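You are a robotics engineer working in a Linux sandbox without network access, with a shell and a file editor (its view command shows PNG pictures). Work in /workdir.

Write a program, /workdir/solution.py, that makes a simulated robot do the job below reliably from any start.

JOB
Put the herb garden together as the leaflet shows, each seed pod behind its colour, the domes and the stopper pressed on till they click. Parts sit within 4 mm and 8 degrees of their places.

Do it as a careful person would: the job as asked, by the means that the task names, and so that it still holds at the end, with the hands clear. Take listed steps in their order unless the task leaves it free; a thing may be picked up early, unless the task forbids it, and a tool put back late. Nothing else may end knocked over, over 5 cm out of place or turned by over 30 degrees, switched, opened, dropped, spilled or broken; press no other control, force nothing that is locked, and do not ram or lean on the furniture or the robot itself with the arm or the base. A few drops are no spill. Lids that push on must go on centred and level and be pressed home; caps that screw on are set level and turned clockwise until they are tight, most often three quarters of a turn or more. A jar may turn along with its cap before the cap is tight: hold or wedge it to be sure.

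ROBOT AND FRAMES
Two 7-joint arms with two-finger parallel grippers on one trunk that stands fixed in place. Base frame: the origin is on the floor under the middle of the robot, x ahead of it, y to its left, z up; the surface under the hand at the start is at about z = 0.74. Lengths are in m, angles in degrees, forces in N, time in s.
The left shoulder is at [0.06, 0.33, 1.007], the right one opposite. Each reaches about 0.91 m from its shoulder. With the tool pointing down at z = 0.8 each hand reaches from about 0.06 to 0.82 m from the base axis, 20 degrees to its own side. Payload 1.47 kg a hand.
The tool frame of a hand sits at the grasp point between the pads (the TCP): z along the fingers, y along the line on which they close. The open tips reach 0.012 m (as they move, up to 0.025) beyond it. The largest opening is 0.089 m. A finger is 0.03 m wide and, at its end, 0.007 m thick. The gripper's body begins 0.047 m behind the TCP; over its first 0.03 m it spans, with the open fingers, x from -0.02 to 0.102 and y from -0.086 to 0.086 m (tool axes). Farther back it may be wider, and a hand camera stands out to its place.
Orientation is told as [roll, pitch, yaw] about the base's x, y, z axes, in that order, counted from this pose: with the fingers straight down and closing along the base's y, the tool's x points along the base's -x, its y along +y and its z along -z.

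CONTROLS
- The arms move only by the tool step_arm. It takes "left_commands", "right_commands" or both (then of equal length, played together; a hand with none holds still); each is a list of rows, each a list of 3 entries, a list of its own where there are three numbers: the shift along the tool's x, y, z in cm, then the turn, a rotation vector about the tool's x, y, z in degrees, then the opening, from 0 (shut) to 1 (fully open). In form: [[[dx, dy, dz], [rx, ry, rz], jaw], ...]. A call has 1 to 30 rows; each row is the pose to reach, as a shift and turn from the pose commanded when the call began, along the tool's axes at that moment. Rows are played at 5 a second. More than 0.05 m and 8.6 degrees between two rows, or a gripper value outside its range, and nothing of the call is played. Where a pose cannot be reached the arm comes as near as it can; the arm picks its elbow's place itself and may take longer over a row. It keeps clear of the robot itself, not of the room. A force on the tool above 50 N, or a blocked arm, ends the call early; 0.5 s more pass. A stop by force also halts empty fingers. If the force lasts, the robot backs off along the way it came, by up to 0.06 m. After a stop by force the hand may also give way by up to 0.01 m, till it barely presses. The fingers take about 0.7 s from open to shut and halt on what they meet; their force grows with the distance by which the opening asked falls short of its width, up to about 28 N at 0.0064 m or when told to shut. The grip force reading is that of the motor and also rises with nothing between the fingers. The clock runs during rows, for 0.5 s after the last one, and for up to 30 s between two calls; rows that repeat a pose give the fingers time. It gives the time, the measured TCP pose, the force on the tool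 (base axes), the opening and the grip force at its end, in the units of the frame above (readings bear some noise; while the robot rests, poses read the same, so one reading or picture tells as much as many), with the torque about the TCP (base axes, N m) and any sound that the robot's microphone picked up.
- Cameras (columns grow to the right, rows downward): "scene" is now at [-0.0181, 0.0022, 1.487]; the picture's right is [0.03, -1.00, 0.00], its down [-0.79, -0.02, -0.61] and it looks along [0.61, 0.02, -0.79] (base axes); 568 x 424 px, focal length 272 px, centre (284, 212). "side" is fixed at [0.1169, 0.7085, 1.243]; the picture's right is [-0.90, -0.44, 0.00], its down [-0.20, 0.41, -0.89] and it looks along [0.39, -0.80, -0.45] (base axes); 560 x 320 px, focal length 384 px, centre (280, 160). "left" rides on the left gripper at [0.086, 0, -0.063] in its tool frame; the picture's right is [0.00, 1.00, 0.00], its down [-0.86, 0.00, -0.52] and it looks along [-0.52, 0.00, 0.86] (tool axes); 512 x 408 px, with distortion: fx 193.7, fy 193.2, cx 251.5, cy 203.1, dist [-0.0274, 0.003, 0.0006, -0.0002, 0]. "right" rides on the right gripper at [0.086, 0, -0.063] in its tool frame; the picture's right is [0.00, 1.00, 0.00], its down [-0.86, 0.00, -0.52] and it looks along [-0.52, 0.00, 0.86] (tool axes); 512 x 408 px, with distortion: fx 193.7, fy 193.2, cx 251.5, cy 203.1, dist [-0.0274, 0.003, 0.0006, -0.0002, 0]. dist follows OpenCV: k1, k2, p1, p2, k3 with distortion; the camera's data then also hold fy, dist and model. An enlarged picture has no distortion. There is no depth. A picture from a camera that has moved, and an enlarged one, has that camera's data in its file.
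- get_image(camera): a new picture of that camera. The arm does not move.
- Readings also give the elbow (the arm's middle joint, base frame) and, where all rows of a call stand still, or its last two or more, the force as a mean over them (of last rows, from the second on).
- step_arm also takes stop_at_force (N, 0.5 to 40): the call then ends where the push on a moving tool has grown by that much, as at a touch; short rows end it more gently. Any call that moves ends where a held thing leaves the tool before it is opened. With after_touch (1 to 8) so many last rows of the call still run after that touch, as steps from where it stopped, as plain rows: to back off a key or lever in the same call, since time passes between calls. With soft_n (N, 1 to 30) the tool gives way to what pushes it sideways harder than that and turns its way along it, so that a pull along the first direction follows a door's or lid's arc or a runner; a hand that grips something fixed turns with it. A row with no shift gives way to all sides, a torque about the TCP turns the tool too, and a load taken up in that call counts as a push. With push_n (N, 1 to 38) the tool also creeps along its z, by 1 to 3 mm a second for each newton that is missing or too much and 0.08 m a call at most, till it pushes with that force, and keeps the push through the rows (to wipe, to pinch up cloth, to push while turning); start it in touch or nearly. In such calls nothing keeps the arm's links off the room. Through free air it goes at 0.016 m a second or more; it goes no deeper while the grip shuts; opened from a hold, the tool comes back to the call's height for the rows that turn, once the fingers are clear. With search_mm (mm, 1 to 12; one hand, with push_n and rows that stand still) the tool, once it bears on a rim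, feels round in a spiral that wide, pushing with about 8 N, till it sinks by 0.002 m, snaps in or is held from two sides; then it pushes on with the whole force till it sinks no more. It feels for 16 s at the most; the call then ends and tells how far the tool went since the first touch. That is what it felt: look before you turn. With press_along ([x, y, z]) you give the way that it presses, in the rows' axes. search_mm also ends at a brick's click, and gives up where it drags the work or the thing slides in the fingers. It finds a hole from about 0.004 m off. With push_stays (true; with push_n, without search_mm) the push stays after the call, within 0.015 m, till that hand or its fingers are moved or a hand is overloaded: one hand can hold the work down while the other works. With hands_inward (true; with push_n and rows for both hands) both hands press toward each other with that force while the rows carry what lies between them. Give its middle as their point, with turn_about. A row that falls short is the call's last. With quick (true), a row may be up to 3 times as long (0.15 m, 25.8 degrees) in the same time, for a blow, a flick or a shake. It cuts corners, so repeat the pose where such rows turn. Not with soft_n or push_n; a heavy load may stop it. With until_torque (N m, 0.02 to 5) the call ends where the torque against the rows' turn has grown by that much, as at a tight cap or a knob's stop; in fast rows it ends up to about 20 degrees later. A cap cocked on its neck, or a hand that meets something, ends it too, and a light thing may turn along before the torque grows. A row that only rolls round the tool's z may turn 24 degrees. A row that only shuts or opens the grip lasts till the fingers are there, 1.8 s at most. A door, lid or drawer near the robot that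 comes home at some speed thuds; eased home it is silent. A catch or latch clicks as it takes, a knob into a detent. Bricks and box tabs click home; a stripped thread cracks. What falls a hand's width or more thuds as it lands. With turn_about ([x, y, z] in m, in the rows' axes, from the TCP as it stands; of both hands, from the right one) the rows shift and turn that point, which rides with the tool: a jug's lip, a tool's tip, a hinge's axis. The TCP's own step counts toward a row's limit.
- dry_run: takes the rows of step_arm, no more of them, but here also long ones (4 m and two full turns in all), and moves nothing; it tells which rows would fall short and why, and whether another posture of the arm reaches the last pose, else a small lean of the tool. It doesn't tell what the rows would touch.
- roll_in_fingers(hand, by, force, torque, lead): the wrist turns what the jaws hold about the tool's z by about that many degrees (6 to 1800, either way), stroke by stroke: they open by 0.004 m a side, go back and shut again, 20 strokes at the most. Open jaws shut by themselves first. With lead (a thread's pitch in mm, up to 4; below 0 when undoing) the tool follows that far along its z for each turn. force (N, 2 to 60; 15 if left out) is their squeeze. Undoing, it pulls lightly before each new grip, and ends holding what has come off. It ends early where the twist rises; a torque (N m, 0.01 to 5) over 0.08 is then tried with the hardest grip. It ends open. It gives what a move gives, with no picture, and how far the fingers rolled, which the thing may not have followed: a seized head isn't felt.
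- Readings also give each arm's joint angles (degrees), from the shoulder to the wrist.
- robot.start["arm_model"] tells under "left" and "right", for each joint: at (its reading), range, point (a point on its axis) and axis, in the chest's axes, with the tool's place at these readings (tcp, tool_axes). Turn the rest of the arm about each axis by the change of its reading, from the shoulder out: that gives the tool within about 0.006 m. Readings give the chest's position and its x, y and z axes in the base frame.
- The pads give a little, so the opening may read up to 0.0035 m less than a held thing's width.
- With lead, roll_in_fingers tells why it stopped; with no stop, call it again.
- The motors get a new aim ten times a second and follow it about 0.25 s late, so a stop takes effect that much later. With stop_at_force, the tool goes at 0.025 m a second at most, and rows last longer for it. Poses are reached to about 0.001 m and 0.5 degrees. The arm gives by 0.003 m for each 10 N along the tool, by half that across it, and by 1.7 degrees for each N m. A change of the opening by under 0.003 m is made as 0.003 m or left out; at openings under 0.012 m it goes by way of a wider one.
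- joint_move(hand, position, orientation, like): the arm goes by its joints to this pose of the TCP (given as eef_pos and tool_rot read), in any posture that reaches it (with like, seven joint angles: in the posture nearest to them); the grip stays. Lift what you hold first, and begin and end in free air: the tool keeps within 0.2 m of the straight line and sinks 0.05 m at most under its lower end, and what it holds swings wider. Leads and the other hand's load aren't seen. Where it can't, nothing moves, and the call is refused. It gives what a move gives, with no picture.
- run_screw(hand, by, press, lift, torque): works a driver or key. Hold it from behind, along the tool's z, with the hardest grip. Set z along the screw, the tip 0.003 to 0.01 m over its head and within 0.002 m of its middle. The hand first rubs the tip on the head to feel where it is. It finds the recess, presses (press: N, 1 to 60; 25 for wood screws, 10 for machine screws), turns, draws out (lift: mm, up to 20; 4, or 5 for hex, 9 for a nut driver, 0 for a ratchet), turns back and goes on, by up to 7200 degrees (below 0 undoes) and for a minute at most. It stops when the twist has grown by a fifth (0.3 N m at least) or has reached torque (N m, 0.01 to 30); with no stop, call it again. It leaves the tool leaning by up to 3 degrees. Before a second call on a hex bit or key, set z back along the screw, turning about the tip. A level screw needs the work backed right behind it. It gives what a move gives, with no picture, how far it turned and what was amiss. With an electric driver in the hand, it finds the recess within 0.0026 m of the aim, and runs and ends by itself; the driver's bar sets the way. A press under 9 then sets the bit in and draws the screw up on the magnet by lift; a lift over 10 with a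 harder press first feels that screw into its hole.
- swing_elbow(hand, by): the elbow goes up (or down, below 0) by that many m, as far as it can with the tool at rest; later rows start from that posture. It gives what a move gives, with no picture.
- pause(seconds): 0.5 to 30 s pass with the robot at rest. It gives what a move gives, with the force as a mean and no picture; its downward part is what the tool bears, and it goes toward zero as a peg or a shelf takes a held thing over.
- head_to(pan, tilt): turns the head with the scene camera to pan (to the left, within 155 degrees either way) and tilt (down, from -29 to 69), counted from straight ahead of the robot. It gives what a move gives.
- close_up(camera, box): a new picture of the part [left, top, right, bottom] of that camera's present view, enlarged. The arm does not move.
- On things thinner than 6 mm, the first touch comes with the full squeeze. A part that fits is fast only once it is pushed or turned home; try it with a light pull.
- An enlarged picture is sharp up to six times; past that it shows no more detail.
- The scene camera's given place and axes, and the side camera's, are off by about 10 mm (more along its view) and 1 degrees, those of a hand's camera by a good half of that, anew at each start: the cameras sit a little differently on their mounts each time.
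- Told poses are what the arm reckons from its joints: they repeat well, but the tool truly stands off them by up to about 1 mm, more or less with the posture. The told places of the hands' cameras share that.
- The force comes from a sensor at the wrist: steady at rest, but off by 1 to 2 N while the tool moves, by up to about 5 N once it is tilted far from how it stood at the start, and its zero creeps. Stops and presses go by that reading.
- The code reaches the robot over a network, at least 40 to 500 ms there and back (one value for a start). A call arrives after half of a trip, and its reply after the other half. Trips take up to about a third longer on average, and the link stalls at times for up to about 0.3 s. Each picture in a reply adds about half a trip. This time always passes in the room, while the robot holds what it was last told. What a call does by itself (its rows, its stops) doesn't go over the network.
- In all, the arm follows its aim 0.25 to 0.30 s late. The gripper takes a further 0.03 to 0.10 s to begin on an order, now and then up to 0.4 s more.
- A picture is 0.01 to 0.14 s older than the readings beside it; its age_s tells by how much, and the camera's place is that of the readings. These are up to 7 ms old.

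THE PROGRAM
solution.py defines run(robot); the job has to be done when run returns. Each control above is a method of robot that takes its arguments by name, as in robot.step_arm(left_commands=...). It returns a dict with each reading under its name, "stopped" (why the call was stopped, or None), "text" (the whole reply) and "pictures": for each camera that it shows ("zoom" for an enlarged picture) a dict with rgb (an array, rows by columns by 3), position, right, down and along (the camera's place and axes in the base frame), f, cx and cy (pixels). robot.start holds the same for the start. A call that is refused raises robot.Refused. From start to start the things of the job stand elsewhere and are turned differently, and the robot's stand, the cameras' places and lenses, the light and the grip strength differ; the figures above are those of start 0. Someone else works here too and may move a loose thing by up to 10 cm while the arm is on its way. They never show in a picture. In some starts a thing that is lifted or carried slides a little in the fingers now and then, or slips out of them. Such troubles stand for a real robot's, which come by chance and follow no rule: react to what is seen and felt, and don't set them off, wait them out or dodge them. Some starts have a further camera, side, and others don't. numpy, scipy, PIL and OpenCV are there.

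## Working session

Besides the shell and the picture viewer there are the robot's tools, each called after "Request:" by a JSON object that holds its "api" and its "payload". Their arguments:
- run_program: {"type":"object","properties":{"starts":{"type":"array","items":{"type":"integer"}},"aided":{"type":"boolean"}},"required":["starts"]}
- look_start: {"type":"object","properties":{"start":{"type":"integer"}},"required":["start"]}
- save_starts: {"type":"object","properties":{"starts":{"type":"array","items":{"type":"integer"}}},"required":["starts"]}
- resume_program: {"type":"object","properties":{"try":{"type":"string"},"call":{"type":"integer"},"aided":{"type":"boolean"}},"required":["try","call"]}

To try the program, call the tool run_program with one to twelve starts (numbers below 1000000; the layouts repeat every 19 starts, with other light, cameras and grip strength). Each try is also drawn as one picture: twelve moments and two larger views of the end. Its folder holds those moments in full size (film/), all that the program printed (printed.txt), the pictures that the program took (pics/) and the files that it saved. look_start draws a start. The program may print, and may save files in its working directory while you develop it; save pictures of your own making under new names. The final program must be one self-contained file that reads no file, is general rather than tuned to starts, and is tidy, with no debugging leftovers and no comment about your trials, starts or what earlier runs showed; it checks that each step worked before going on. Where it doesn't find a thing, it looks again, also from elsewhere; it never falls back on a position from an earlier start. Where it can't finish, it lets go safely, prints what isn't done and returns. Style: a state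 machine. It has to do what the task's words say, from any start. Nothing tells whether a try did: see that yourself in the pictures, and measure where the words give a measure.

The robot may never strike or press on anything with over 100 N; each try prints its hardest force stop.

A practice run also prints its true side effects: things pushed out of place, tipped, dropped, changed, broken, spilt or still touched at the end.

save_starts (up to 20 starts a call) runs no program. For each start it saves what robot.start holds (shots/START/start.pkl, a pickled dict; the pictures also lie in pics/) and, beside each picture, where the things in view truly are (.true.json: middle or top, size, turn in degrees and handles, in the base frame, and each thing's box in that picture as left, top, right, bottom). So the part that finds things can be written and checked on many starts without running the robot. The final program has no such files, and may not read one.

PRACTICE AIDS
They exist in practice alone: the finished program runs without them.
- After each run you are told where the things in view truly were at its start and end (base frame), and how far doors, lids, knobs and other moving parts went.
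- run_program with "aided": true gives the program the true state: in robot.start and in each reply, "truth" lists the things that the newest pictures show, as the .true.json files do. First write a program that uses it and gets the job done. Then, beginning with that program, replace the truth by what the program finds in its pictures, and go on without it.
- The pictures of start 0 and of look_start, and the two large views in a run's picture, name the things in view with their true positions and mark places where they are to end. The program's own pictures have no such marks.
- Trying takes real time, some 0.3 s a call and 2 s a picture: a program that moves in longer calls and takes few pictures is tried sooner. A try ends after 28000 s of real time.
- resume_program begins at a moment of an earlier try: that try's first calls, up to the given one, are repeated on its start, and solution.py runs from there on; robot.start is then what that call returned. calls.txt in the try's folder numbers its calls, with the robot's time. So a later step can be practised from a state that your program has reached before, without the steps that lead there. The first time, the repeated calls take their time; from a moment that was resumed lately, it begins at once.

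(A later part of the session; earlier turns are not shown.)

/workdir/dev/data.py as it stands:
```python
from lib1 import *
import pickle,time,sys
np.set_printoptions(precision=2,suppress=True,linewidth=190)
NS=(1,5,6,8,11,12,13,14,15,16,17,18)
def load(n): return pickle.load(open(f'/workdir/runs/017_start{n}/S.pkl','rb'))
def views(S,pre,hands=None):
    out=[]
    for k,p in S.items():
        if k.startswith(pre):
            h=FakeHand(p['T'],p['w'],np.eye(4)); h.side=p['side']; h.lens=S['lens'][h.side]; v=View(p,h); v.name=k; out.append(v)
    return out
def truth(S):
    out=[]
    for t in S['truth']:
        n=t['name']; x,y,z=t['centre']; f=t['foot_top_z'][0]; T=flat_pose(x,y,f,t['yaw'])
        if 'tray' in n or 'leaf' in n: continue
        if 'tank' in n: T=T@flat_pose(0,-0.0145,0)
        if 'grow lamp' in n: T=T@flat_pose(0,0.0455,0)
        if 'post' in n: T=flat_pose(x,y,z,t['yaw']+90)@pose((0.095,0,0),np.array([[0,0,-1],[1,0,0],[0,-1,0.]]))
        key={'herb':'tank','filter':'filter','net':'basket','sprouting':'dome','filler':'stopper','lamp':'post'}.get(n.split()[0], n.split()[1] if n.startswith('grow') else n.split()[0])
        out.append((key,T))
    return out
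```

```bash
cd /workdir/dev; cat p6_machine.py tracer.py dbg.py rp.py ed.py
```

```text
# ----------------------------------------------------------------------------------------------
# What is known of the table
# ----------------------------------------------------------------------------------------------


class Scene:
    """The garden as far as it is built, the loose parts, and the heights of everything else."""

    def __init__(self):
        self.built, self.loose = {}, []
        self.fixtures = np.zeros(Terrain.SIZE, np.float32)

    def things(self, without=None):
        return [thing for thing in [*self.built.values(), *self.loose] if thing is not without]

    def terrain(self, without=None):
        return Terrain(self.fixtures, self.things(without))

    def place_of(self, seat):
        return self.built["tank"].pose @ seat.pose

    def move_garden(self, motion):
        """Moves all that is built along the table, as far as a motion does."""
        tank = self.built["tank"].pose
        moved = motion @ tank
        motion = flat_pose(*moved[:2, 3], TABLE, bearing(moved[:3, 0])) @ inverse(tank)
        for thing in self.built.values():
            thing.pose = motion @ thing.pose

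    def take_stock(self, views):
        """Finds the tank and all the loose parts anew."""
        self.loose = [thing for thing in self.loose if still_there(views, thing, self.things(thing))]
        if not self.built:
            for tank in detect(views, KINDS["tank"], [], 1):
                self.built["tank"] = tank
        for kind in KINDS.values():
            count = sum(seat.kind is kind and seat.name not in self.built for seat in LEAFLET)
            count -= sum(thing.kind is kind for thing in self.loose)
            if count:
                self.loose += detect(views, kind, self.things(), count)
        self.fixtures = map_fixtures(views, self.things())


# ----------------------------------------------------------------------------------------------
# The job
# ----------------------------------------------------------------------------------------------


class State(enum.Enum):
    CALIBRATE, SURVEY, CHOOSE, APPROACH, GRASP, CARRY, ALIGN, INSERT, RELEASE, PRESS, CHECK, RECOVER, FINISH, DONE = range(14)


class Gardener:
    """The state machine.  Each state is the method of its name, and returns the state to follow."""

    HOVER = 0.07
    PEEK = 0.035

    def __init__(self, robot):
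        self.hands = [Hand(robot, "left"), Hand(robot, "right")]
        self.scene = Scene()
        self.hand = self.hands[0]
        self.seat = self.thing = self.grip = self.held = self.aim = None
        self.views, self.setbacks = [], 0

    def run(self):
        state = State.CALIBRATE
        while state is not State.DONE:
            try:
                state = getattr(self, state.name.lower())()
            except (Setback, self.hand.robot.Refused) as problem:
                print(f"{self.seat.name if self.seat else 'start'}: {problem}")
                self.setbacks += 1
                state = State.DONE if state is State.FINISH else State.RECOVER if self.setbacks < 6 else State.FINISH

    # Getting about

    def travel(self, target, jaw=None):
        """Takes the working hand, with what it holds, over everything to a pose."""
        hand = self.hand
        load = apply(self.held, self.thing.shape.corners[::3]) if hand.held_width else np.zeros((0, 3))
        terrain = self.scene.terrain(self.thing if hand.held_width else None)
        for rise in (0, 0.03, 0.05, 0.07):
            start, stops = route(hand, target, terrain, load, rise)
            if length(start[:3, 3] - hand.pose[:3, 3]) > 3 * MM:
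                hand.move(start, rest=0)
            if all(hand.swing(*stop) for stop in stops):
                return hand.move(target, jaw, rest=2)
        raise Setback(f"the {hand.side} arm finds no way")

    def park(self):
        place = pose((0.35, math.copysign(0.45, self.hand.arm.shoulder[1]), TABLE + 0.36), tool_axes(0))
        if length(place[:3, 3] - self.hand.pose[:3, 3]) > 0.02:
            self.travel(place)

    def use(self, hand):
        if hand is not self.hand:
            self.park()
            self.hand = hand

    def overview(self, hand):
        """Pictures of a hand's half of the table from high above."""
        self.use(hand)
        views = []
        for aside in (0.4, 0.12):
            self.travel(pose((0.41, math.copysign(aside, hand.arm.shoulder[1]), TABLE + 0.36), tool_axes(0, 32)))
            views.append(hand.picture([96, 0, 416, 256]))
        return views

    # States

    def calibrate(self):
        """Finds how each camera sits on its hand, by looking at one large part from several sides."""
        self.scene.fixtures[:] = TABLE + 0.15
        for hand in self.hands[::-1]:
            self.use(hand)
        self.views = []
        for hand in self.hands:
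            views = self.overview(hand)
            hand.wood = wood_tint(views)
            self.scene.fixtures = map_fixtures(views, [])
            marks = [thing for name in ("deck", "lamp") for thing in detect(views, KINDS[name], [], 1)
                     if thing.rating > 0.25 and abs(thing.middle[1] - hand.arm.shoulder[1]) < 0.3]
            if not marks:
                raise Setback(f"the {hand.side} camera shows neither the deck nor the lamp")
            mark = max(marks, key=lambda thing: thing.rating)
            seen = showing(views, mark.middle, 40)
            for heading, lean in ((-100, 0), (0, 25), (10, 0), (80, 0), (155, -15)):
                axes = tool_axes(bearing(mark.middle - hand.arm.shoulder) + heading, lean)
                self.travel(pose(mark.middle - 0.19 * axes[:, 2], axes))
                seen.append(hand.look(mark.middle, mark.shape.radius))
            mark.pose[2, 3] = TRAY_FLOOR
            for spread in ((9, 9, 7, 0.7, 0.7, 1.5), (3, 3, 3, 0.3, 0.3, 0.5), (1, 1, 1, 0.2, 0.2, 0.3)):
                fits = [Fit([view], mark.shape, mark.pose, spread, pose(mark.middle)) for view in seen]
                hand.mount, mark.pose, gap = solve_mount(fits)
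            if gap > 0.8 or min(fit.quality for fit in fits) < 0.3:
                raise Setback(f"the {hand.side} camera's pictures do not agree")
            self.views += views
        self.scene.take_stock(self.views)
        return State.CHOOSE

    def survey(self):
        hands = sorted(self.hands, key=lambda hand: hand is not self.hand)
        self.scene.take_stock([view for hand in hands for view in self.overview(hand)])
        return State.CHOOSE

    def seat_costs(self, hand, grip, tool, terrain):
        """Tool poses that put the part in its place, with their costs and joints; `tool` is in the part's frame."""
        place = self.scene.place_of(self.seat)
        tools = place @ self.seat.kind.likes @ tool
        if not self.seat.kind.round:
            tools = tools[(place @ self.seat.kind.likes)[:, 2, 2] > 0.9]
        costs, joints = tool_costs(hand, tools, grip.opening, terrain, self.seat.depth + self.PEEK)
        mouth, share = place[:3, 3] + (self.seat.depth + 2 * MM) * UP, np.linspace(0.3, 0.8, 50)[:, None]
        sights = mouth + share * ((tools @ hand.lens)[:, None, :3, 3] + self.seat.depth * UP - mouth)
        return tools, costs + 0.6 * (terrain.headroom(sights) < 0), joints

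    def choose(self):
        """Takes the leaflet's next step, and picks the part, the hand and the grip for it."""
        self.seat = next((seat for seat in LEAFLET if seat.name not in self.scene.built), None)
        if self.seat is None:
            return State.FINISH
        things = [thing for thing in self.scene.loose if thing.kind is self.seat.kind]
        if not things or "tank" not in self.scene.built:
            raise Setback("the part is not in sight")
        self.thing = things[0]
        terrain, plans = self.scene.terrain(self.thing), []
        for hand in self.hands:
            for grip in self.thing.kind.grips:
                tools = self.thing.pose @ self.thing.kind.likes @ grip.tool
                costs, joints = tool_costs(hand, tools, grip.opening, terrain, self.HOVER)
                if np.isfinite(costs).any():
                    _, later, later_joints = self.seat_costs(hand, grip, grip.tool, terrain)
                    turning = np.abs(joints[:, None, 6] - later_joints[:, 6]) + 0.5 * np.abs(joints[:, None, 6] - hand.joints[6])
                    costs = (costs[:, None] + later + turning / 1200).min(1) + grip.cost + 0.1 * (hand is not self.hand)
                    plans.append((costs.min(), hand, grip, self.thing.kind.likes[costs.argmin()]))
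        cost, hand, self.grip, like = min(plans, key=lambda plan: plan[0], default=(np.inf, None, None, None))
        if not np.isfinite(cost):
            raise Setback("no hand can take the part to its place")
        self.thing.pose = self.thing.pose @ like
        self.use(hand)
        return State.APPROACH

    def approach(self):
        """Goes over the part and makes sure of where it is."""
        hand, thing = self.hand, self.thing
        self.travel(raised(thing.pose @ self.grip.tool, self.HOVER), self.grip.opening)
        view = hand.look(thing.middle, max(0.06, thing.shape.radius))
        turns = not thing.kind.round or abs(thing.pose[2, 2]) < 0.9
        fit = Fit([view], thing.shape, thing.pose, (3, 3, 1, 0, 0, 1.5 * turns), pose(thing.middle), self.scene.things(thing))
        if fit.quality < 0.3:
            raise Setback("the part is not where it was")
        thing.pose = fit.pose
        return State.GRASP

    def grasp(self):
        hand, target = self.hand, self.thing.pose @ self.grip.tool
        hand.move(raised(target, min(self.HOVER, self.thing.kind.rests[0].height + 0.01)), rest=0)
        if hand.lower(target, 4) > 2.5 * MM:
            raise Setback("the fingers met something on their way down")
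        hand.move(jaw=0, rest=2)
        if abs(hand.opening - self.grip.width) > 3 * MM:
            raise Setback("the fingers did not close on the part")
        self.held, hand.held_width = inverse(hand.pose) @ self.thing.pose, hand.opening
        hand.move(raised(hand.pose, 0.03), step=0.015, rest=0)
        return State.CARRY

    def carry(self):
        """Brings the part to where the camera sees both it and its place."""
        hand = self.hand
        tools, costs, joints = self.seat_costs(hand, self.grip, inverse(self.held), self.scene.terrain(self.thing))
        costs = costs + np.abs(joints[:, 6] - hand.joints[6]) / 1200
        if not np.isfinite(costs).any():
            raise Setback("the place is out of reach with this grip")
        self.aim = tools[costs.argmin()]
        peek = raised(self.aim, self.seat.depth + self.PEEK)
        if self.seat.name == "deck":
            peek = shifted(peek, -0.05 * self.scene.built["tank"].pose[:3, 1] - (0.03, 0, 0))
        self.travel(peek)
        return State.ALIGN

    def align(self):
        """Measures the part and its place in the same pictures, and brings it just over the place."""
        hand, seat, thing = self.hand, self.seat, self.thing
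        host, views = self.scene.built[seat.host], []
        goal = inverse(host.pose) @ self.aim @ self.held
        for round_ in range(4):
            mouth = (host.pose @ goal)[:3, 3] + seat.depth * UP
            radius = np.clip(thing.shape.radius, 0.07, 0.13) if round_ == 0 or seat.name == "deck" else 0.04
            views.append(hand.look((mouth + (hand.pose @ self.held)[:3, 3]) / 2, radius))
            pads = hand.pose @ pose((0, 0, tip_reach(hand.opening) - 0.006))
            part = Fit(views[-1:], thing.shape, hand.pose @ self.held, (2, 0.5, 3, 0.2, 0.2, 0.3), pads)
            turned = Fit(views[-1:], thing.shape, hand.pose @ self.held, (2, 0.5, 3, 0.4, 3, 0.4), pads)
            if turned.quality > 1.1 * part.quality:
                part = turned
            thing.pose = part.pose
            leans = 0.7 * (seat.host == "post")
            site = Fit(views, host.shape, host.pose, (3, 3, 0.7, leans, leans, 0.8 * (not host.kind.round)), pose(mouth),
                       [other for other in self.scene.things(host) if other is not thing] + [thing])
            if part.quality < 0.25 or site.quality < 0.25:
                raise Setback("the part or its place is not where it should be")
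            self.held = inverse(hand.pose) @ part.pose
            self.aim = site.pose @ goal @ inverse(self.held)
            over = raised(self.aim, seat.depth + 5 * MM)
            if round_ and length(apply(over @ self.held, (0, 0, 0))[:2] - part.pose[:2, 3]) < 0.8 * MM:
                break
            if round_ == 0:
                hand.move(raised(self.aim, seat.depth + self.PEEK / 2), step=0.03, rest=0)
            hand.move(over, step=0.02, rest=3)
        if seat.host in ("tank", "deck"):
            self.scene.move_garden(site.pose @ inverse(host.pose))
        return State.INSERT

    def insert(self):
        """Lowers the part into its place, feeling for the way in, and pushes it home."""
        hand, seat = self.hand, self.seat
        hand.clicked = False
        ahead = unit(self.aim[:3, 0] * (1, 1, 0))
        aside = np.cross(UP, ahead)
        for x, y in [(0, 0), (0.6, 0), (-0.6, 0), (1.2, 0), (-1.2, 0), (0, 0.6), (0, -0.6), (1.8, 0), (-1.8, 0)]:
            target = shifted(self.aim, MM * (x * ahead + y * aside))
            hand.move(raised(target, seat.depth + 3 * MM), rest=2)
            idle = hand.force
            short = hand.lower(raised(target, -3 * MM)) - 3 * MM
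            if seat.force and not seat.clicks:
                hand.press(seat.force, idle)
            elif short > 3.5 * MM or seat.name == "deck":
                hand.press(5, idle, soft_n=1.5)
            if hand.pose[2, 3] - target[2, 3] < 3.5 * MM:
                break
        else:
            raise Setback("the part does not go in")
        if seat.clicks and not hand.clicked:
            hand.press(seat.force, idle)
        return State.RELEASE

    def release(self):
        hand = self.hand
        self.thing.pose = self.aim @ self.held
        hand.held_width = 0.0
        hand.move(jaw=self.grip.opening)
        hand.move(raised(hand.pose, self.HOVER), step=0.025, rest=2)
        return State.PRESS if self.seat.clicks and not hand.clicked else State.CHECK

    def press(self):
        """Presses the part on with the shut finger tips until it clicks."""
        hand, axes = self.hand, self.aim[:3, :3]
        top = self.thing.pose[:3, 3] + self.thing.kind.rests[0].height * UP
        corner = -0.015 * np.sign(axes[2, 0]) * (abs(axes[2, 0]) > 0.08)
        target = pose(top - axes @ (corner, 0, tip_reach(0)), axes)
        hand.move(raised(target, 0.03), jaw=0)
        hand.move(raised(target, 0.008), rest=2)
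        idle = hand.force
        hand.lower(raised(target, -4 * MM))
        for force in (28, 38):
            if not hand.clicked:
                hand.press(force, idle)
        hand.move(raised(self.aim, self.HOVER), jaw=self.grip.opening, rest=3)
        if not hand.clicked:
            raise Setback("the part does not click")
        return State.CHECK

    def check(self):
        """Makes sure that the part sits in its place."""
        thing = self.thing
        view = self.hand.look(thing.middle, max(0.05, thing.shape.radius))
        fit = Fit([view], thing.shape, thing.pose, (1.5, 1.5, 1, 1.5, 1.5, 1.0 * (not thing.kind.round)),
                  pose(thing.pose[:3, 3]), self.scene.things(thing))
        tilt = angle_between(fit.pose[:3, 2], UP)
        if fit.quality < 0.25 or length(fit.change[:3]) > 4 or tilt > (0.7 if self.seat.name == "deck" else 5):
            raise Setback("the part does not sit in its place")
        self.scene.loose.remove(thing)
        self.scene.built[self.seat.name] = thing
        thing.pose = self.scene.place_of(self.seat)
        return State.CHOOSE

    def recover(self):
        hand = self.hand
        if hand.held_width:
            return State.CARRY
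        hand.move(jaw=FULL_OPENING if hand.pose[2, 3] > TABLE + 0.15 else self.grip.opening)
        hand.move(raised(hand.pose, 0.05))
        return State.SURVEY if self.scene.built else State.CALIBRATE

    def finish(self):
        self.park()
        left = [seat.name for seat in LEAFLET if seat.name not in self.scene.built]
        print("Not done: " + ", ".join(left) if left else "The herb garden is put together.")
        return State.DONE


def run(robot):
    Gardener(robot).run()


# ======== development trace (not part of the program) ========
import os, time, pickle
np.set_printoptions(precision=2, suppress=True, linewidth=200)
_T = dict(truth={}, n=0, state='', t=0, all=None, fits=[])
_print = print; _log = open('log.txt', 'w')
def print(*a):
    _print(*a, file=_log, flush=True)
    if not str(a[0]).startswith(('  ', '[')): _print(f'[{_T["n"]}]', *a)
def _truth(lst):
    out = []
    for t in lst:
        n = t['name']; x, y, z = t['centre']
        if 'tray' in n or 'leaf' in n: continue
        out.append((n, np.array(t['centre']), t['yaw'], t['tilt'], t['foot_top_z']))
    return out
class _Rb:
    def __init__(s, r): s._r = r; s.start = r.start; s.Refused = r.Refused
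    def __getattr__(s, k):
        f = getattr(s._r, k)
        def g(**kw):
            try: r = f(**kw)
            except s.Refused as e: print('refused', k, str(e)[:80]); raise
            _T['n'] += 1; _T['t'] = r.get('time_s', _T['t']); _T['last'] = r
            if r.get('heard') or (r.get('stopped') and 'stop_at_force' not in kw): print('    call' if r.get('heard') == 'snap' else 'call', _T['n'], k, 'heard', r.get('heard'), 'stopped', r.get('stopped'))
            if k == 'close_up': _T['truth'] = r.get('truth') or []
            return r
        return g
def _wrap_state(name):
    f = getattr(Gardener, name)
    def g(self):
        _T['state'] = name; _T['g'] = self
        if name in ('choose', 'recover', 'survey', 'finish', 'press'): print(f'[{_T["n"]} {_T["t"]:.0f}s cpu{time.process_time():.0f}] {name}')
        r = f(self)
        if name == 'choose' and r.name == 'APPROACH':
            T = self.thing.pose @ self.grip.tool
            print('  ==', self.seat.name, self.hand.side, 'at', self.thing.middle * 1000, 'heading %.0f lean %.0f' % (bearing(np.cross(UP, T[:3, 1])), math.degrees(math.asin(T[2, 0]))))
        if name == 'grasp': print('    call', _T['n'], 'width %.1f' % (self.hand.opening * 1000))
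        if name == 'carry': T = self.aim; print('    call', _T['n'], 'place heading %.0f lean %.0f' % (bearing(np.cross(UP, T[:3, 1])), math.degrees(math.asin(T[2, 0]))), self.hand.joints.round())
        return r
    setattr(Gardener, name, g)
for _s in State:
    if _s.name != 'DONE': _wrap_state(_s.name.lower())
_fit = Fit.__init__
def _fit2(self, views, shape, guess, spread, frame=None, others=(), **kw):
    _fit(self, views, shape, guess, spread, frame, others, **kw)
    import sys
    if sys._getframe(1).f_code.co_name == 'detect' or not views: return
    name = [k for k, v in globals().items() if v is shape and k.isupper()][0]
    print(f'    {_T["n"]} {_T["state"]:8s} {name:7s} q{self.quality:.2f} n{self.count} d{self.change}')
    v = views[-1]; fn = f'f{_T["n"]:03d}_{_T["state"]}.jpg'
    im = cv2.imread(fn) if os.path.exists(fn) else np.clip(v.image, 0, 255).astype('u1')[..., ::-1].copy()
    for u, w in v.edge_points(shape, self.pose, others, 150)[1]: cv2.circle(im, (int(u * 16), int(w * 16)), 12, (0, 0, 255), -1, cv2.LINE_AA, 4)
    cv2.imwrite(fn, im, [cv2.IMWRITE_JPEG_QUALITY, 92])
    _T['fits'].append(dict(n=_T['n'], state=_T['state'], name=name, views=[u.n for u in views], guess=guess, spread=spread, frame=frame, pose=self.pose, q=self.quality,
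                           others=[(o.kind.name, o.pose) for o in others]))
Fit.__init__ = _fit2
_view = View.__init__
_T['views'] = {}
def _view2(self, picture, hand):
    _view(self, picture, hand); self.n = _T['n']
    _T['views'][self.n] = dict({k: v for k, v in picture.items() if k != 'rgb'}, T=hand.pose, w=hand.opening, side=hand.side, state=_T['state'], truth=_T['truth'])
View.__init__ = _view2
_lower = Hand.lower
def _lower2(self, target, *a, **kw):
    r = _lower(self, target, *a, **kw); print(f'    {_T["n"]} {_T["state"]:8s} lower -> {r * 1000:.1f} F{self.force}'); return r
Hand.lower = _lower2
_press = Hand.press
def _press2(self, force, idle, **kw):
    p = self.pose[:3, 3]; r = _press(self, force, idle, **kw); print(f'    {_T["n"]} {_T["state"]:8s} press {force} idle{idle} moved{(self.pose[:3, 3] - p) * 1000} F{self.force}'); return r
Hand.press = _press2
_stock = Scene.take_stock
def _stock2(self, *a, **kw):
    r = _stock(self, *a, **kw); print('    stock', *[f'{t.kind.name}{(t.middle * 1000).round().astype(int)}t{math.degrees(math.acos(min(1, t.pose[2, 2]))):.0f}r{getattr(t, "rating", 0):.2f}' for t in self.things() if t in self.loose or t.kind.name == 'tank']); return r
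Scene.take_stock = _stock2
_sm = solve_mount
def solve_mount(fits):
    M, P, gap = _sm(fits); print('    mount', M[:3, 3] * 1000, turn_vector(M[:3, :3]), 'gap %.2f' % gap); return M, P, gap
_run = run
def run(robot):
    try: _run(_Rb(robot))
    finally:
        g = _T.get('g')
        pickle.dump(dict(fits=_T['fits'], views=_T['views'], hands={h.side: (h.mount, h.wood, h.lens) for h in g.hands}), open('trace.pkl', 'wb'))


# ---- dev helpers
def overlay(view, things, sc=1, colour=(255,0,0), others=(), gamma=1.0):
    im=np.clip(view.image,0,255); im=(255*(im/255)**gamma).astype('u1')
    im=cv2.resize(im,None,fx=sc,fy=sc,interpolation=cv2.INTER_CUBIC)
    for shape,T in things:
        P,uv,n=view.edge_points(shape,T,others)
        for u,v in uv: cv2.circle(im,(int(((u+.5)*sc-.5)*16),int(((v+.5)*sc-.5)*16)),12,colour,-1,cv2.LINE_AA,4)
    return im
def sheet(ims,cols,name):
    h=max(i.shape[0] for i in ims); w=max(i.shape[1] for i in ims)
    M=np.zeros(((len(ims)+cols-1)//cols*h,cols*w,3),np.uint8)
    for k,i in enumerate(ims): M[k//cols*h:k//cols*h+i.shape[0],k%cols*w:k%cols*w+i.shape[1]]=i
    cv2.imwrite(name,M[...,::-1])
class FakeHand:
    def __init__(s,pose_,opening,mount): s.pose,s.opening,s.mount=pose_,opening,mount
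from data import *
import glob,json
MOUNTS=pickle.load(open('/workdir/dev/M.pkl','rb'))
class Run:
    def __init__(s,name):
        s.dir=sorted(glob.glob(f'/workdir/runs/{name}*'))[0]; s.t=pickle.load(open(s.dir+'/trace.pkl','rb')); s.cache={}
        s.files=sorted(glob.glob(s.dir+'/pics/*_zoom.png'),key=lambda f:int(f.split('/')[-1].split('_')[0])); s.ns=sorted(s.t['views'])
    def view(s,n):
        if n not in s.cache:
            d=dict(s.t['views'][n]); d['rgb']=cv2.imread(s.files[s.ns.index(n)])[...,::-1]
            m,w,l=s.t['hands'][d['side']]; m=MOUNTS.get((s.dir.split('/')[-1],d['side']),m); h=FakeHand(d['T'],d['w'],m); h.wood=w; h.lens=l; h.side=d['side']
            v=View(d,h); v.n=n; v.truth=d['truth']; s.cache[n]=v
        return s.cache[n]
    def fits(s,state=None,name=None): return [f for f in s.t['fits'] if state in (None,f['state']) and name in (None,f['name'])]
    def refit(s,f,**kw):
        a=dict(views=[s.view(n) for n in f['views']],shape=globals()[f['name']],guess=f['guess'],spread=f['spread'],frame=f['frame'],others=[Thing(KINDS[k],T) for k,T in f['others']]); a.update(kw)
        return Fit(**a)
def sub(f,*pairs):
    s=open(f).read()
    for a,b in zip(pairs[::2],pairs[1::2]):
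        assert a in s,(f,a); s=s.replace(a,b)
    open(f,'w').write(s)
```

```bash
cd /workdir; ls runs | tail -30; cat ov.txt dev/ov.txt 2>/dev/null | head -50; cat dev/t_plan.py dev/data.py
```

```text
017_start17
017_start18
017_start5
017_start6
017_start8
018_start0
019_start0
020_start0
021_start0
021_start1
021_start14
021_start2
021_start3
021_start4
021_start5
021_start6
022_start2
023_start10
023_start11
023_start12
023_start13
023_start15
023_start16
023_start17
023_start18
023_start33
023_start7
023_start8
023_start9
024_start7
0 ['scene', 'right', 'left', 'side'] (424, 568, 3) [0.3857, 0.068, 1.0635] [0.4814, -0.3258, 1.0003] [0.1, 0.2, 0.2] [0.3, 0.1, -0.1] [0.0, 0.0001, 1.0072] [1.5, 52.4]
    basil seed pod [0.388, -0.4, 0.772] [0.028, 0.028, 0.056] -91.0 0 [0.744, 0.8]
    brown parts tray [0.51, -0.372, 0.747] [0.28, 0.33, 0.014] -91.0 0 [0.74, 0.754]
    chive seed pod [0.389, -0.275, 0.772] [0.028, 0.028, 0.056] -91.0 0 [0.744, 0.8]
    filler stopper [0.457, -0.429, 0.755] [0.025, 0.025, 0.022] -91.0 0 [0.744, 0.765]
    filter cartridge [0.623, 0.33, 0.77] [0.032, 0.032, 0.052] -87.0 0 [0.744, 0.796]
    grow deck [0.519, 0.191, 0.76] [0.27, 0.118, 0.032] 3.0 0 [0.744, 0.776]
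    grow lamp [0.54, -0.393, 0.761] [0.2, 0.118, 0.034] 179.0 0 [0.744, 0.778]
    herb garden tank [0.582, -0.07, 0.775] [0.27, 0.147, 0.07] -90.0 0 [0.74, 0.81]
    lamp post [0.509, -0.484, 0.752] [0.024, 0.016, 0.19] -91.0 90 [0.744, 0.76]
    net basket [0.396, 0.317, 0.766] [0.045, 0.045, 0.044] -87.0 0 [0.744, 0.788]
    net basket [0.472, 0.321, 0.766] [0.045, 0.045, 0.044] -87.0 0 [0.744, 0.788]
    net basket [0.548, 0.326, 0.766] [0.045, 0.045, 0.044] -87.0 0 [0.744, 0.788]
    sprouting dome [0.466, -0.273, 0.761] [0.044, 0.044, 0.034] -91.0 0 [0.744, 0.778]
    sprouting dome [0.556, -0.274, 0.761] [0.044, 0.044, 0.034] -91.0 0 [0.744, 0.778]
    sprouting dome [0.633, -0.275, 0.761] [0.044, 0.044, 0.034] -91.0 0 [0.744, 0.778]
    thyme seed pod [0.388, -0.337, 0.772] [0.028, 0.028, 0.056] -91.0 0 [0.744, 0.8]
1 ['scene', 'right', 'left', 'side'] (424, 568, 3) [0.4032, 0.2275, 1.1003] [0.447, -0.1201, 1.05] [0.0, -0.1, 0.0] [0.0, 0.0, -0.1] [0.0, -0.0002, 1.007] [10.6, 53.3]
    basil seed pod [0.411, -0.224, 0.772] [0.028, 0.028, 0.056] -85.0 0 [0.744, 0.8]
    brown parts tray [0.53, -0.183, 0.747] [0.28, 0.33, 0.014] -85.0 0 [0.74, 0.754]
    chive seed pod [0.4, -0.099, 0.772] [0.028, 0.028, 0.056] -85.0 0 [0.744, 0.8]
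    filler stopper [0.483, -0.245, 0.755] [0.025, 0.025, 0.022] -85.0 0 [0.744, 0.765]
    filter cartridge [0.649, 0.527, 0.77] [0.032, 0.032, 0.052] -88.0 0 [0.744, 0.796]
    grow deck [0.541, 0.39, 0.76] [0.27, 0.118, 0.032] 2.0 0 [0.744, 0.776]
    grow lamp [0.562, -0.201, 0.761] [0.2, 0.118, 0.034] -175.0 0 [0.744, 0.778]
    herb garden tank [0.504, 0.152, 0.775] [0.27, 0.147, 0.07] 22.0 0 [0.74, 0.81]
    lamp post [0.54, -0.294, 0.752] [0.024, 0.016, 0.19] -85.0 90 [0.744, 0.76]
    net basket [0.422, 0.519, 0.766] [0.045, 0.045, 0.044] -88.0 0 [0.744, 0.788]
    net basket [0.498, 0.522, 0.766] [0.045, 0.045, 0.044] -88.0 0 [0.744, 0.788]
    net basket [0.574, 0.524, 0.766] [0.045, 0.045, 0.044] -88.0 0 [0.744, 0.788]
    sprouting dome [0.476, -0.089, 0.761] [0.044, 0.044, 0.034] -85.0 0 [0.744, 0.778]
    sprouting dome [0.566, -0.081, 0.761] [0.044, 0.044, 0.034] -85.0 0 [0.744, 0.778]
    sprouting dome [0.643, -0.074, 0.761] [0.044, 0.044, 0.034] -85.0 0 [0.744, 0.778]
    thyme seed pod [0.406, -0.161, 0.772] [0.028, 0.028, 0.056] -85.0 0 [0.744, 0.8]
2 ['scene', 'right', 'left', 'side'] (424, 568, 3) [0.3651, 0.1415, 1.1024] [0.4256, -0.1826, 1.0075] [0.0, 0.0, -0.1] [0.0, 0.0, -0.1] [-0.0001, -0.0001, 1.0067] [8.2, 44.5]
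    basil seed pod [0.409, -0.255, 0.772] [0.028, 0.028, 0.056] -90.0 0 [0.744, 0.8]
    brown parts tray [0.531, -0.225, 0.747] [0.28, 0.33, 0.014] -90.0 0 [0.74, 0.754]
    chive seed pod [0.41, -0.13, 0.772] [0.028, 0.028, 0.056] -90.0 0 [0.744, 0.8]
    filler stopper [0.479, -0.283, 0.755] [0.025, 0.025, 0.022] -90.0 0 [0.744, 0.765]
    filter cartridge [0.633, 0.459, 0.77] [0.032, 0.032, 0.052] -94.0 0 [0.744, 0.796]
    grow deck [0.512, 0.334, 0.76] [0.27, 0.118, 0.032] -4.0 0 [0.744, 0.776]
    grow lamp [0.561, -0.246, 0.761] [0.2, 0.118, 0.034] 180.0 0 [0.744, 0.778]
    herb garden tank [0.529, 0.104, 0.775] [0.27, 0.147, 0.07] 166.0 0 [0.74, 0.81]
    lamp post [0.531, -0.337, 0.752] [0.024, 0.016, 0.19] -90.0 90 [0.744, 0.76]
    net basket [0.406, 0.475, 0.766] [0.045, 0.045, 0.044] -94.0 0 [0.744, 0.788]
    net basket [0.482, 0.469, 0.766] [0.045, 0.045, 0.044] -94.0 0 [0.744, 0.788]
    net basket [0.558, 0.464, 0.766] [0.045, 0.045, 0.044] -94.0 0 [0.744, 0.788]
    sprouting dome [0.499, -0.138, 0.761] [0.044, 0.044, 0.034] -22.0 0 [0.744, 0.778]
    sprouting dome [0.577, -0.127, 0.761] [0.044, 0.044, 0.034] -90.0 0 [0.744, 0.778]
    sprouting dome [0.654, -0.127, 0.761] [0.044, 0.044, 0.034] -90.0 0 [0.744, 0.778]
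# offline: plan every step on true layouts
from data import *
class Rb:
    start=pickle.load(open('/workdir/shots/0/start.pkl','rb'))
def go(n):
    g=Gardener(Rb); sc=g.scene; sc.fixtures=np.load(f'/tmp/fix{n}.npy'); th=[Thing(KINDS[k],T) for k,T in truth(load(n))]
    sc.built={'tank':[t for t in th if t.kind.name=='tank'][0]}; sc.loose=[t for t in th if t.kind.name!='tank']
    def use(h): g.hand=h
    g.use=use; out=[]
    def hl(T): return '%d/%d'%(bearing(np.cross(UP,T[:3,1])),round(math.degrees(math.asin(T[2,0]))))
    for s in LEAFLET:
        t=time.time()
        try:
            g.choose(); h=g.hand; ter=sc.terrain(g.thing); P=g.thing.pose@g.grip.tool
            c0,j0=tool_costs(h,P[None],g.grip.opening,ter,0.07); tools,c,j=g.seat_costs(h,g.grip,g.grip.tool,ter); k=(c+abs(j[:,6]-j0[0,6])/1200).argmin()
            h.pose=raised(P,0.03); h.joints=h.arm.inverse([h.pose])[0][0]; h.opening=g.grip.width
            st,stops=route(h,raised(tools[k],s.depth+0.035),ter,apply(inverse(g.grip.tool),g.thing.shape.corners[::3])); h.joints=j[k]
            out.append(f'{s.name[:2]}{s.name[-3:]}:{h.side[0]}{hl(tools[k]).split("/")[1]}' + (f'({c0[0]:.1f},{c[k]:.1f})' if max(c0[0],c[k])>0.45 else '')+('V' if len(stops)>1 else '')+(f'^{st[2,3]:.2f}' if st[2,3]>1.0 else ''))
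        except Setback as e: out.append(f'{s.name}: {e}!!')
        g.thing.pose=sc.place_of(s); sc.loose.remove(g.thing); sc.built[s.name]=g.thing
    print(n,*out,f'{time.time()-t:.1f}s')
for n in map(int,sys.argv[1:]): go(n)
from lib1 import *
import pickle,time,sys
np.set_printoptions(precision=2,suppress=True,linewidth=190)
NS=(1,5,6,8,11,12,13,14,15,16,17,18)
def load(n): return pickle.load(open(f'/workdir/runs/017_start{n}/S.pkl','rb'))
def views(S,pre,hands=None):
    out=[]
    for k,p in S.items():
        if k.startswith(pre):
            h=FakeHand(p['T'],p['w'],np.eye(4)); h.side=p['side']; h.lens=S['lens'][h.side]; v=View(p,h); v.name=k; out.append(v)
    return out
def truth(S):
    out=[]
    for t in S['truth']:
        n=t['name']; x,y,z=t['centre']; f=t['foot_top_z'][0]; T=flat_pose(x,y,f,t['yaw'])
        if 'tray' in n or 'leaf' in n: continue
        if 'tank' in n: T=T@flat_pose(0,-0.0145,0)
        if 'grow lamp' in n: T=T@flat_pose(0,0.0455,0)
        if 'post' in n: T=flat_pose(x,y,z,t['yaw']+90)@pose((0.095,0,0),np.array([[0,0,-1],[1,0,0],[0,-1,0.]]))
        key={'herb':'tank','filter':'filter','net':'basket','sprouting':'dome','filler':'stopper','lamp':'post'}.get(n.split()[0], n.split()[1] if n.startswith('grow') else n.split()[0])
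        out.append((key,T))
    return out
```

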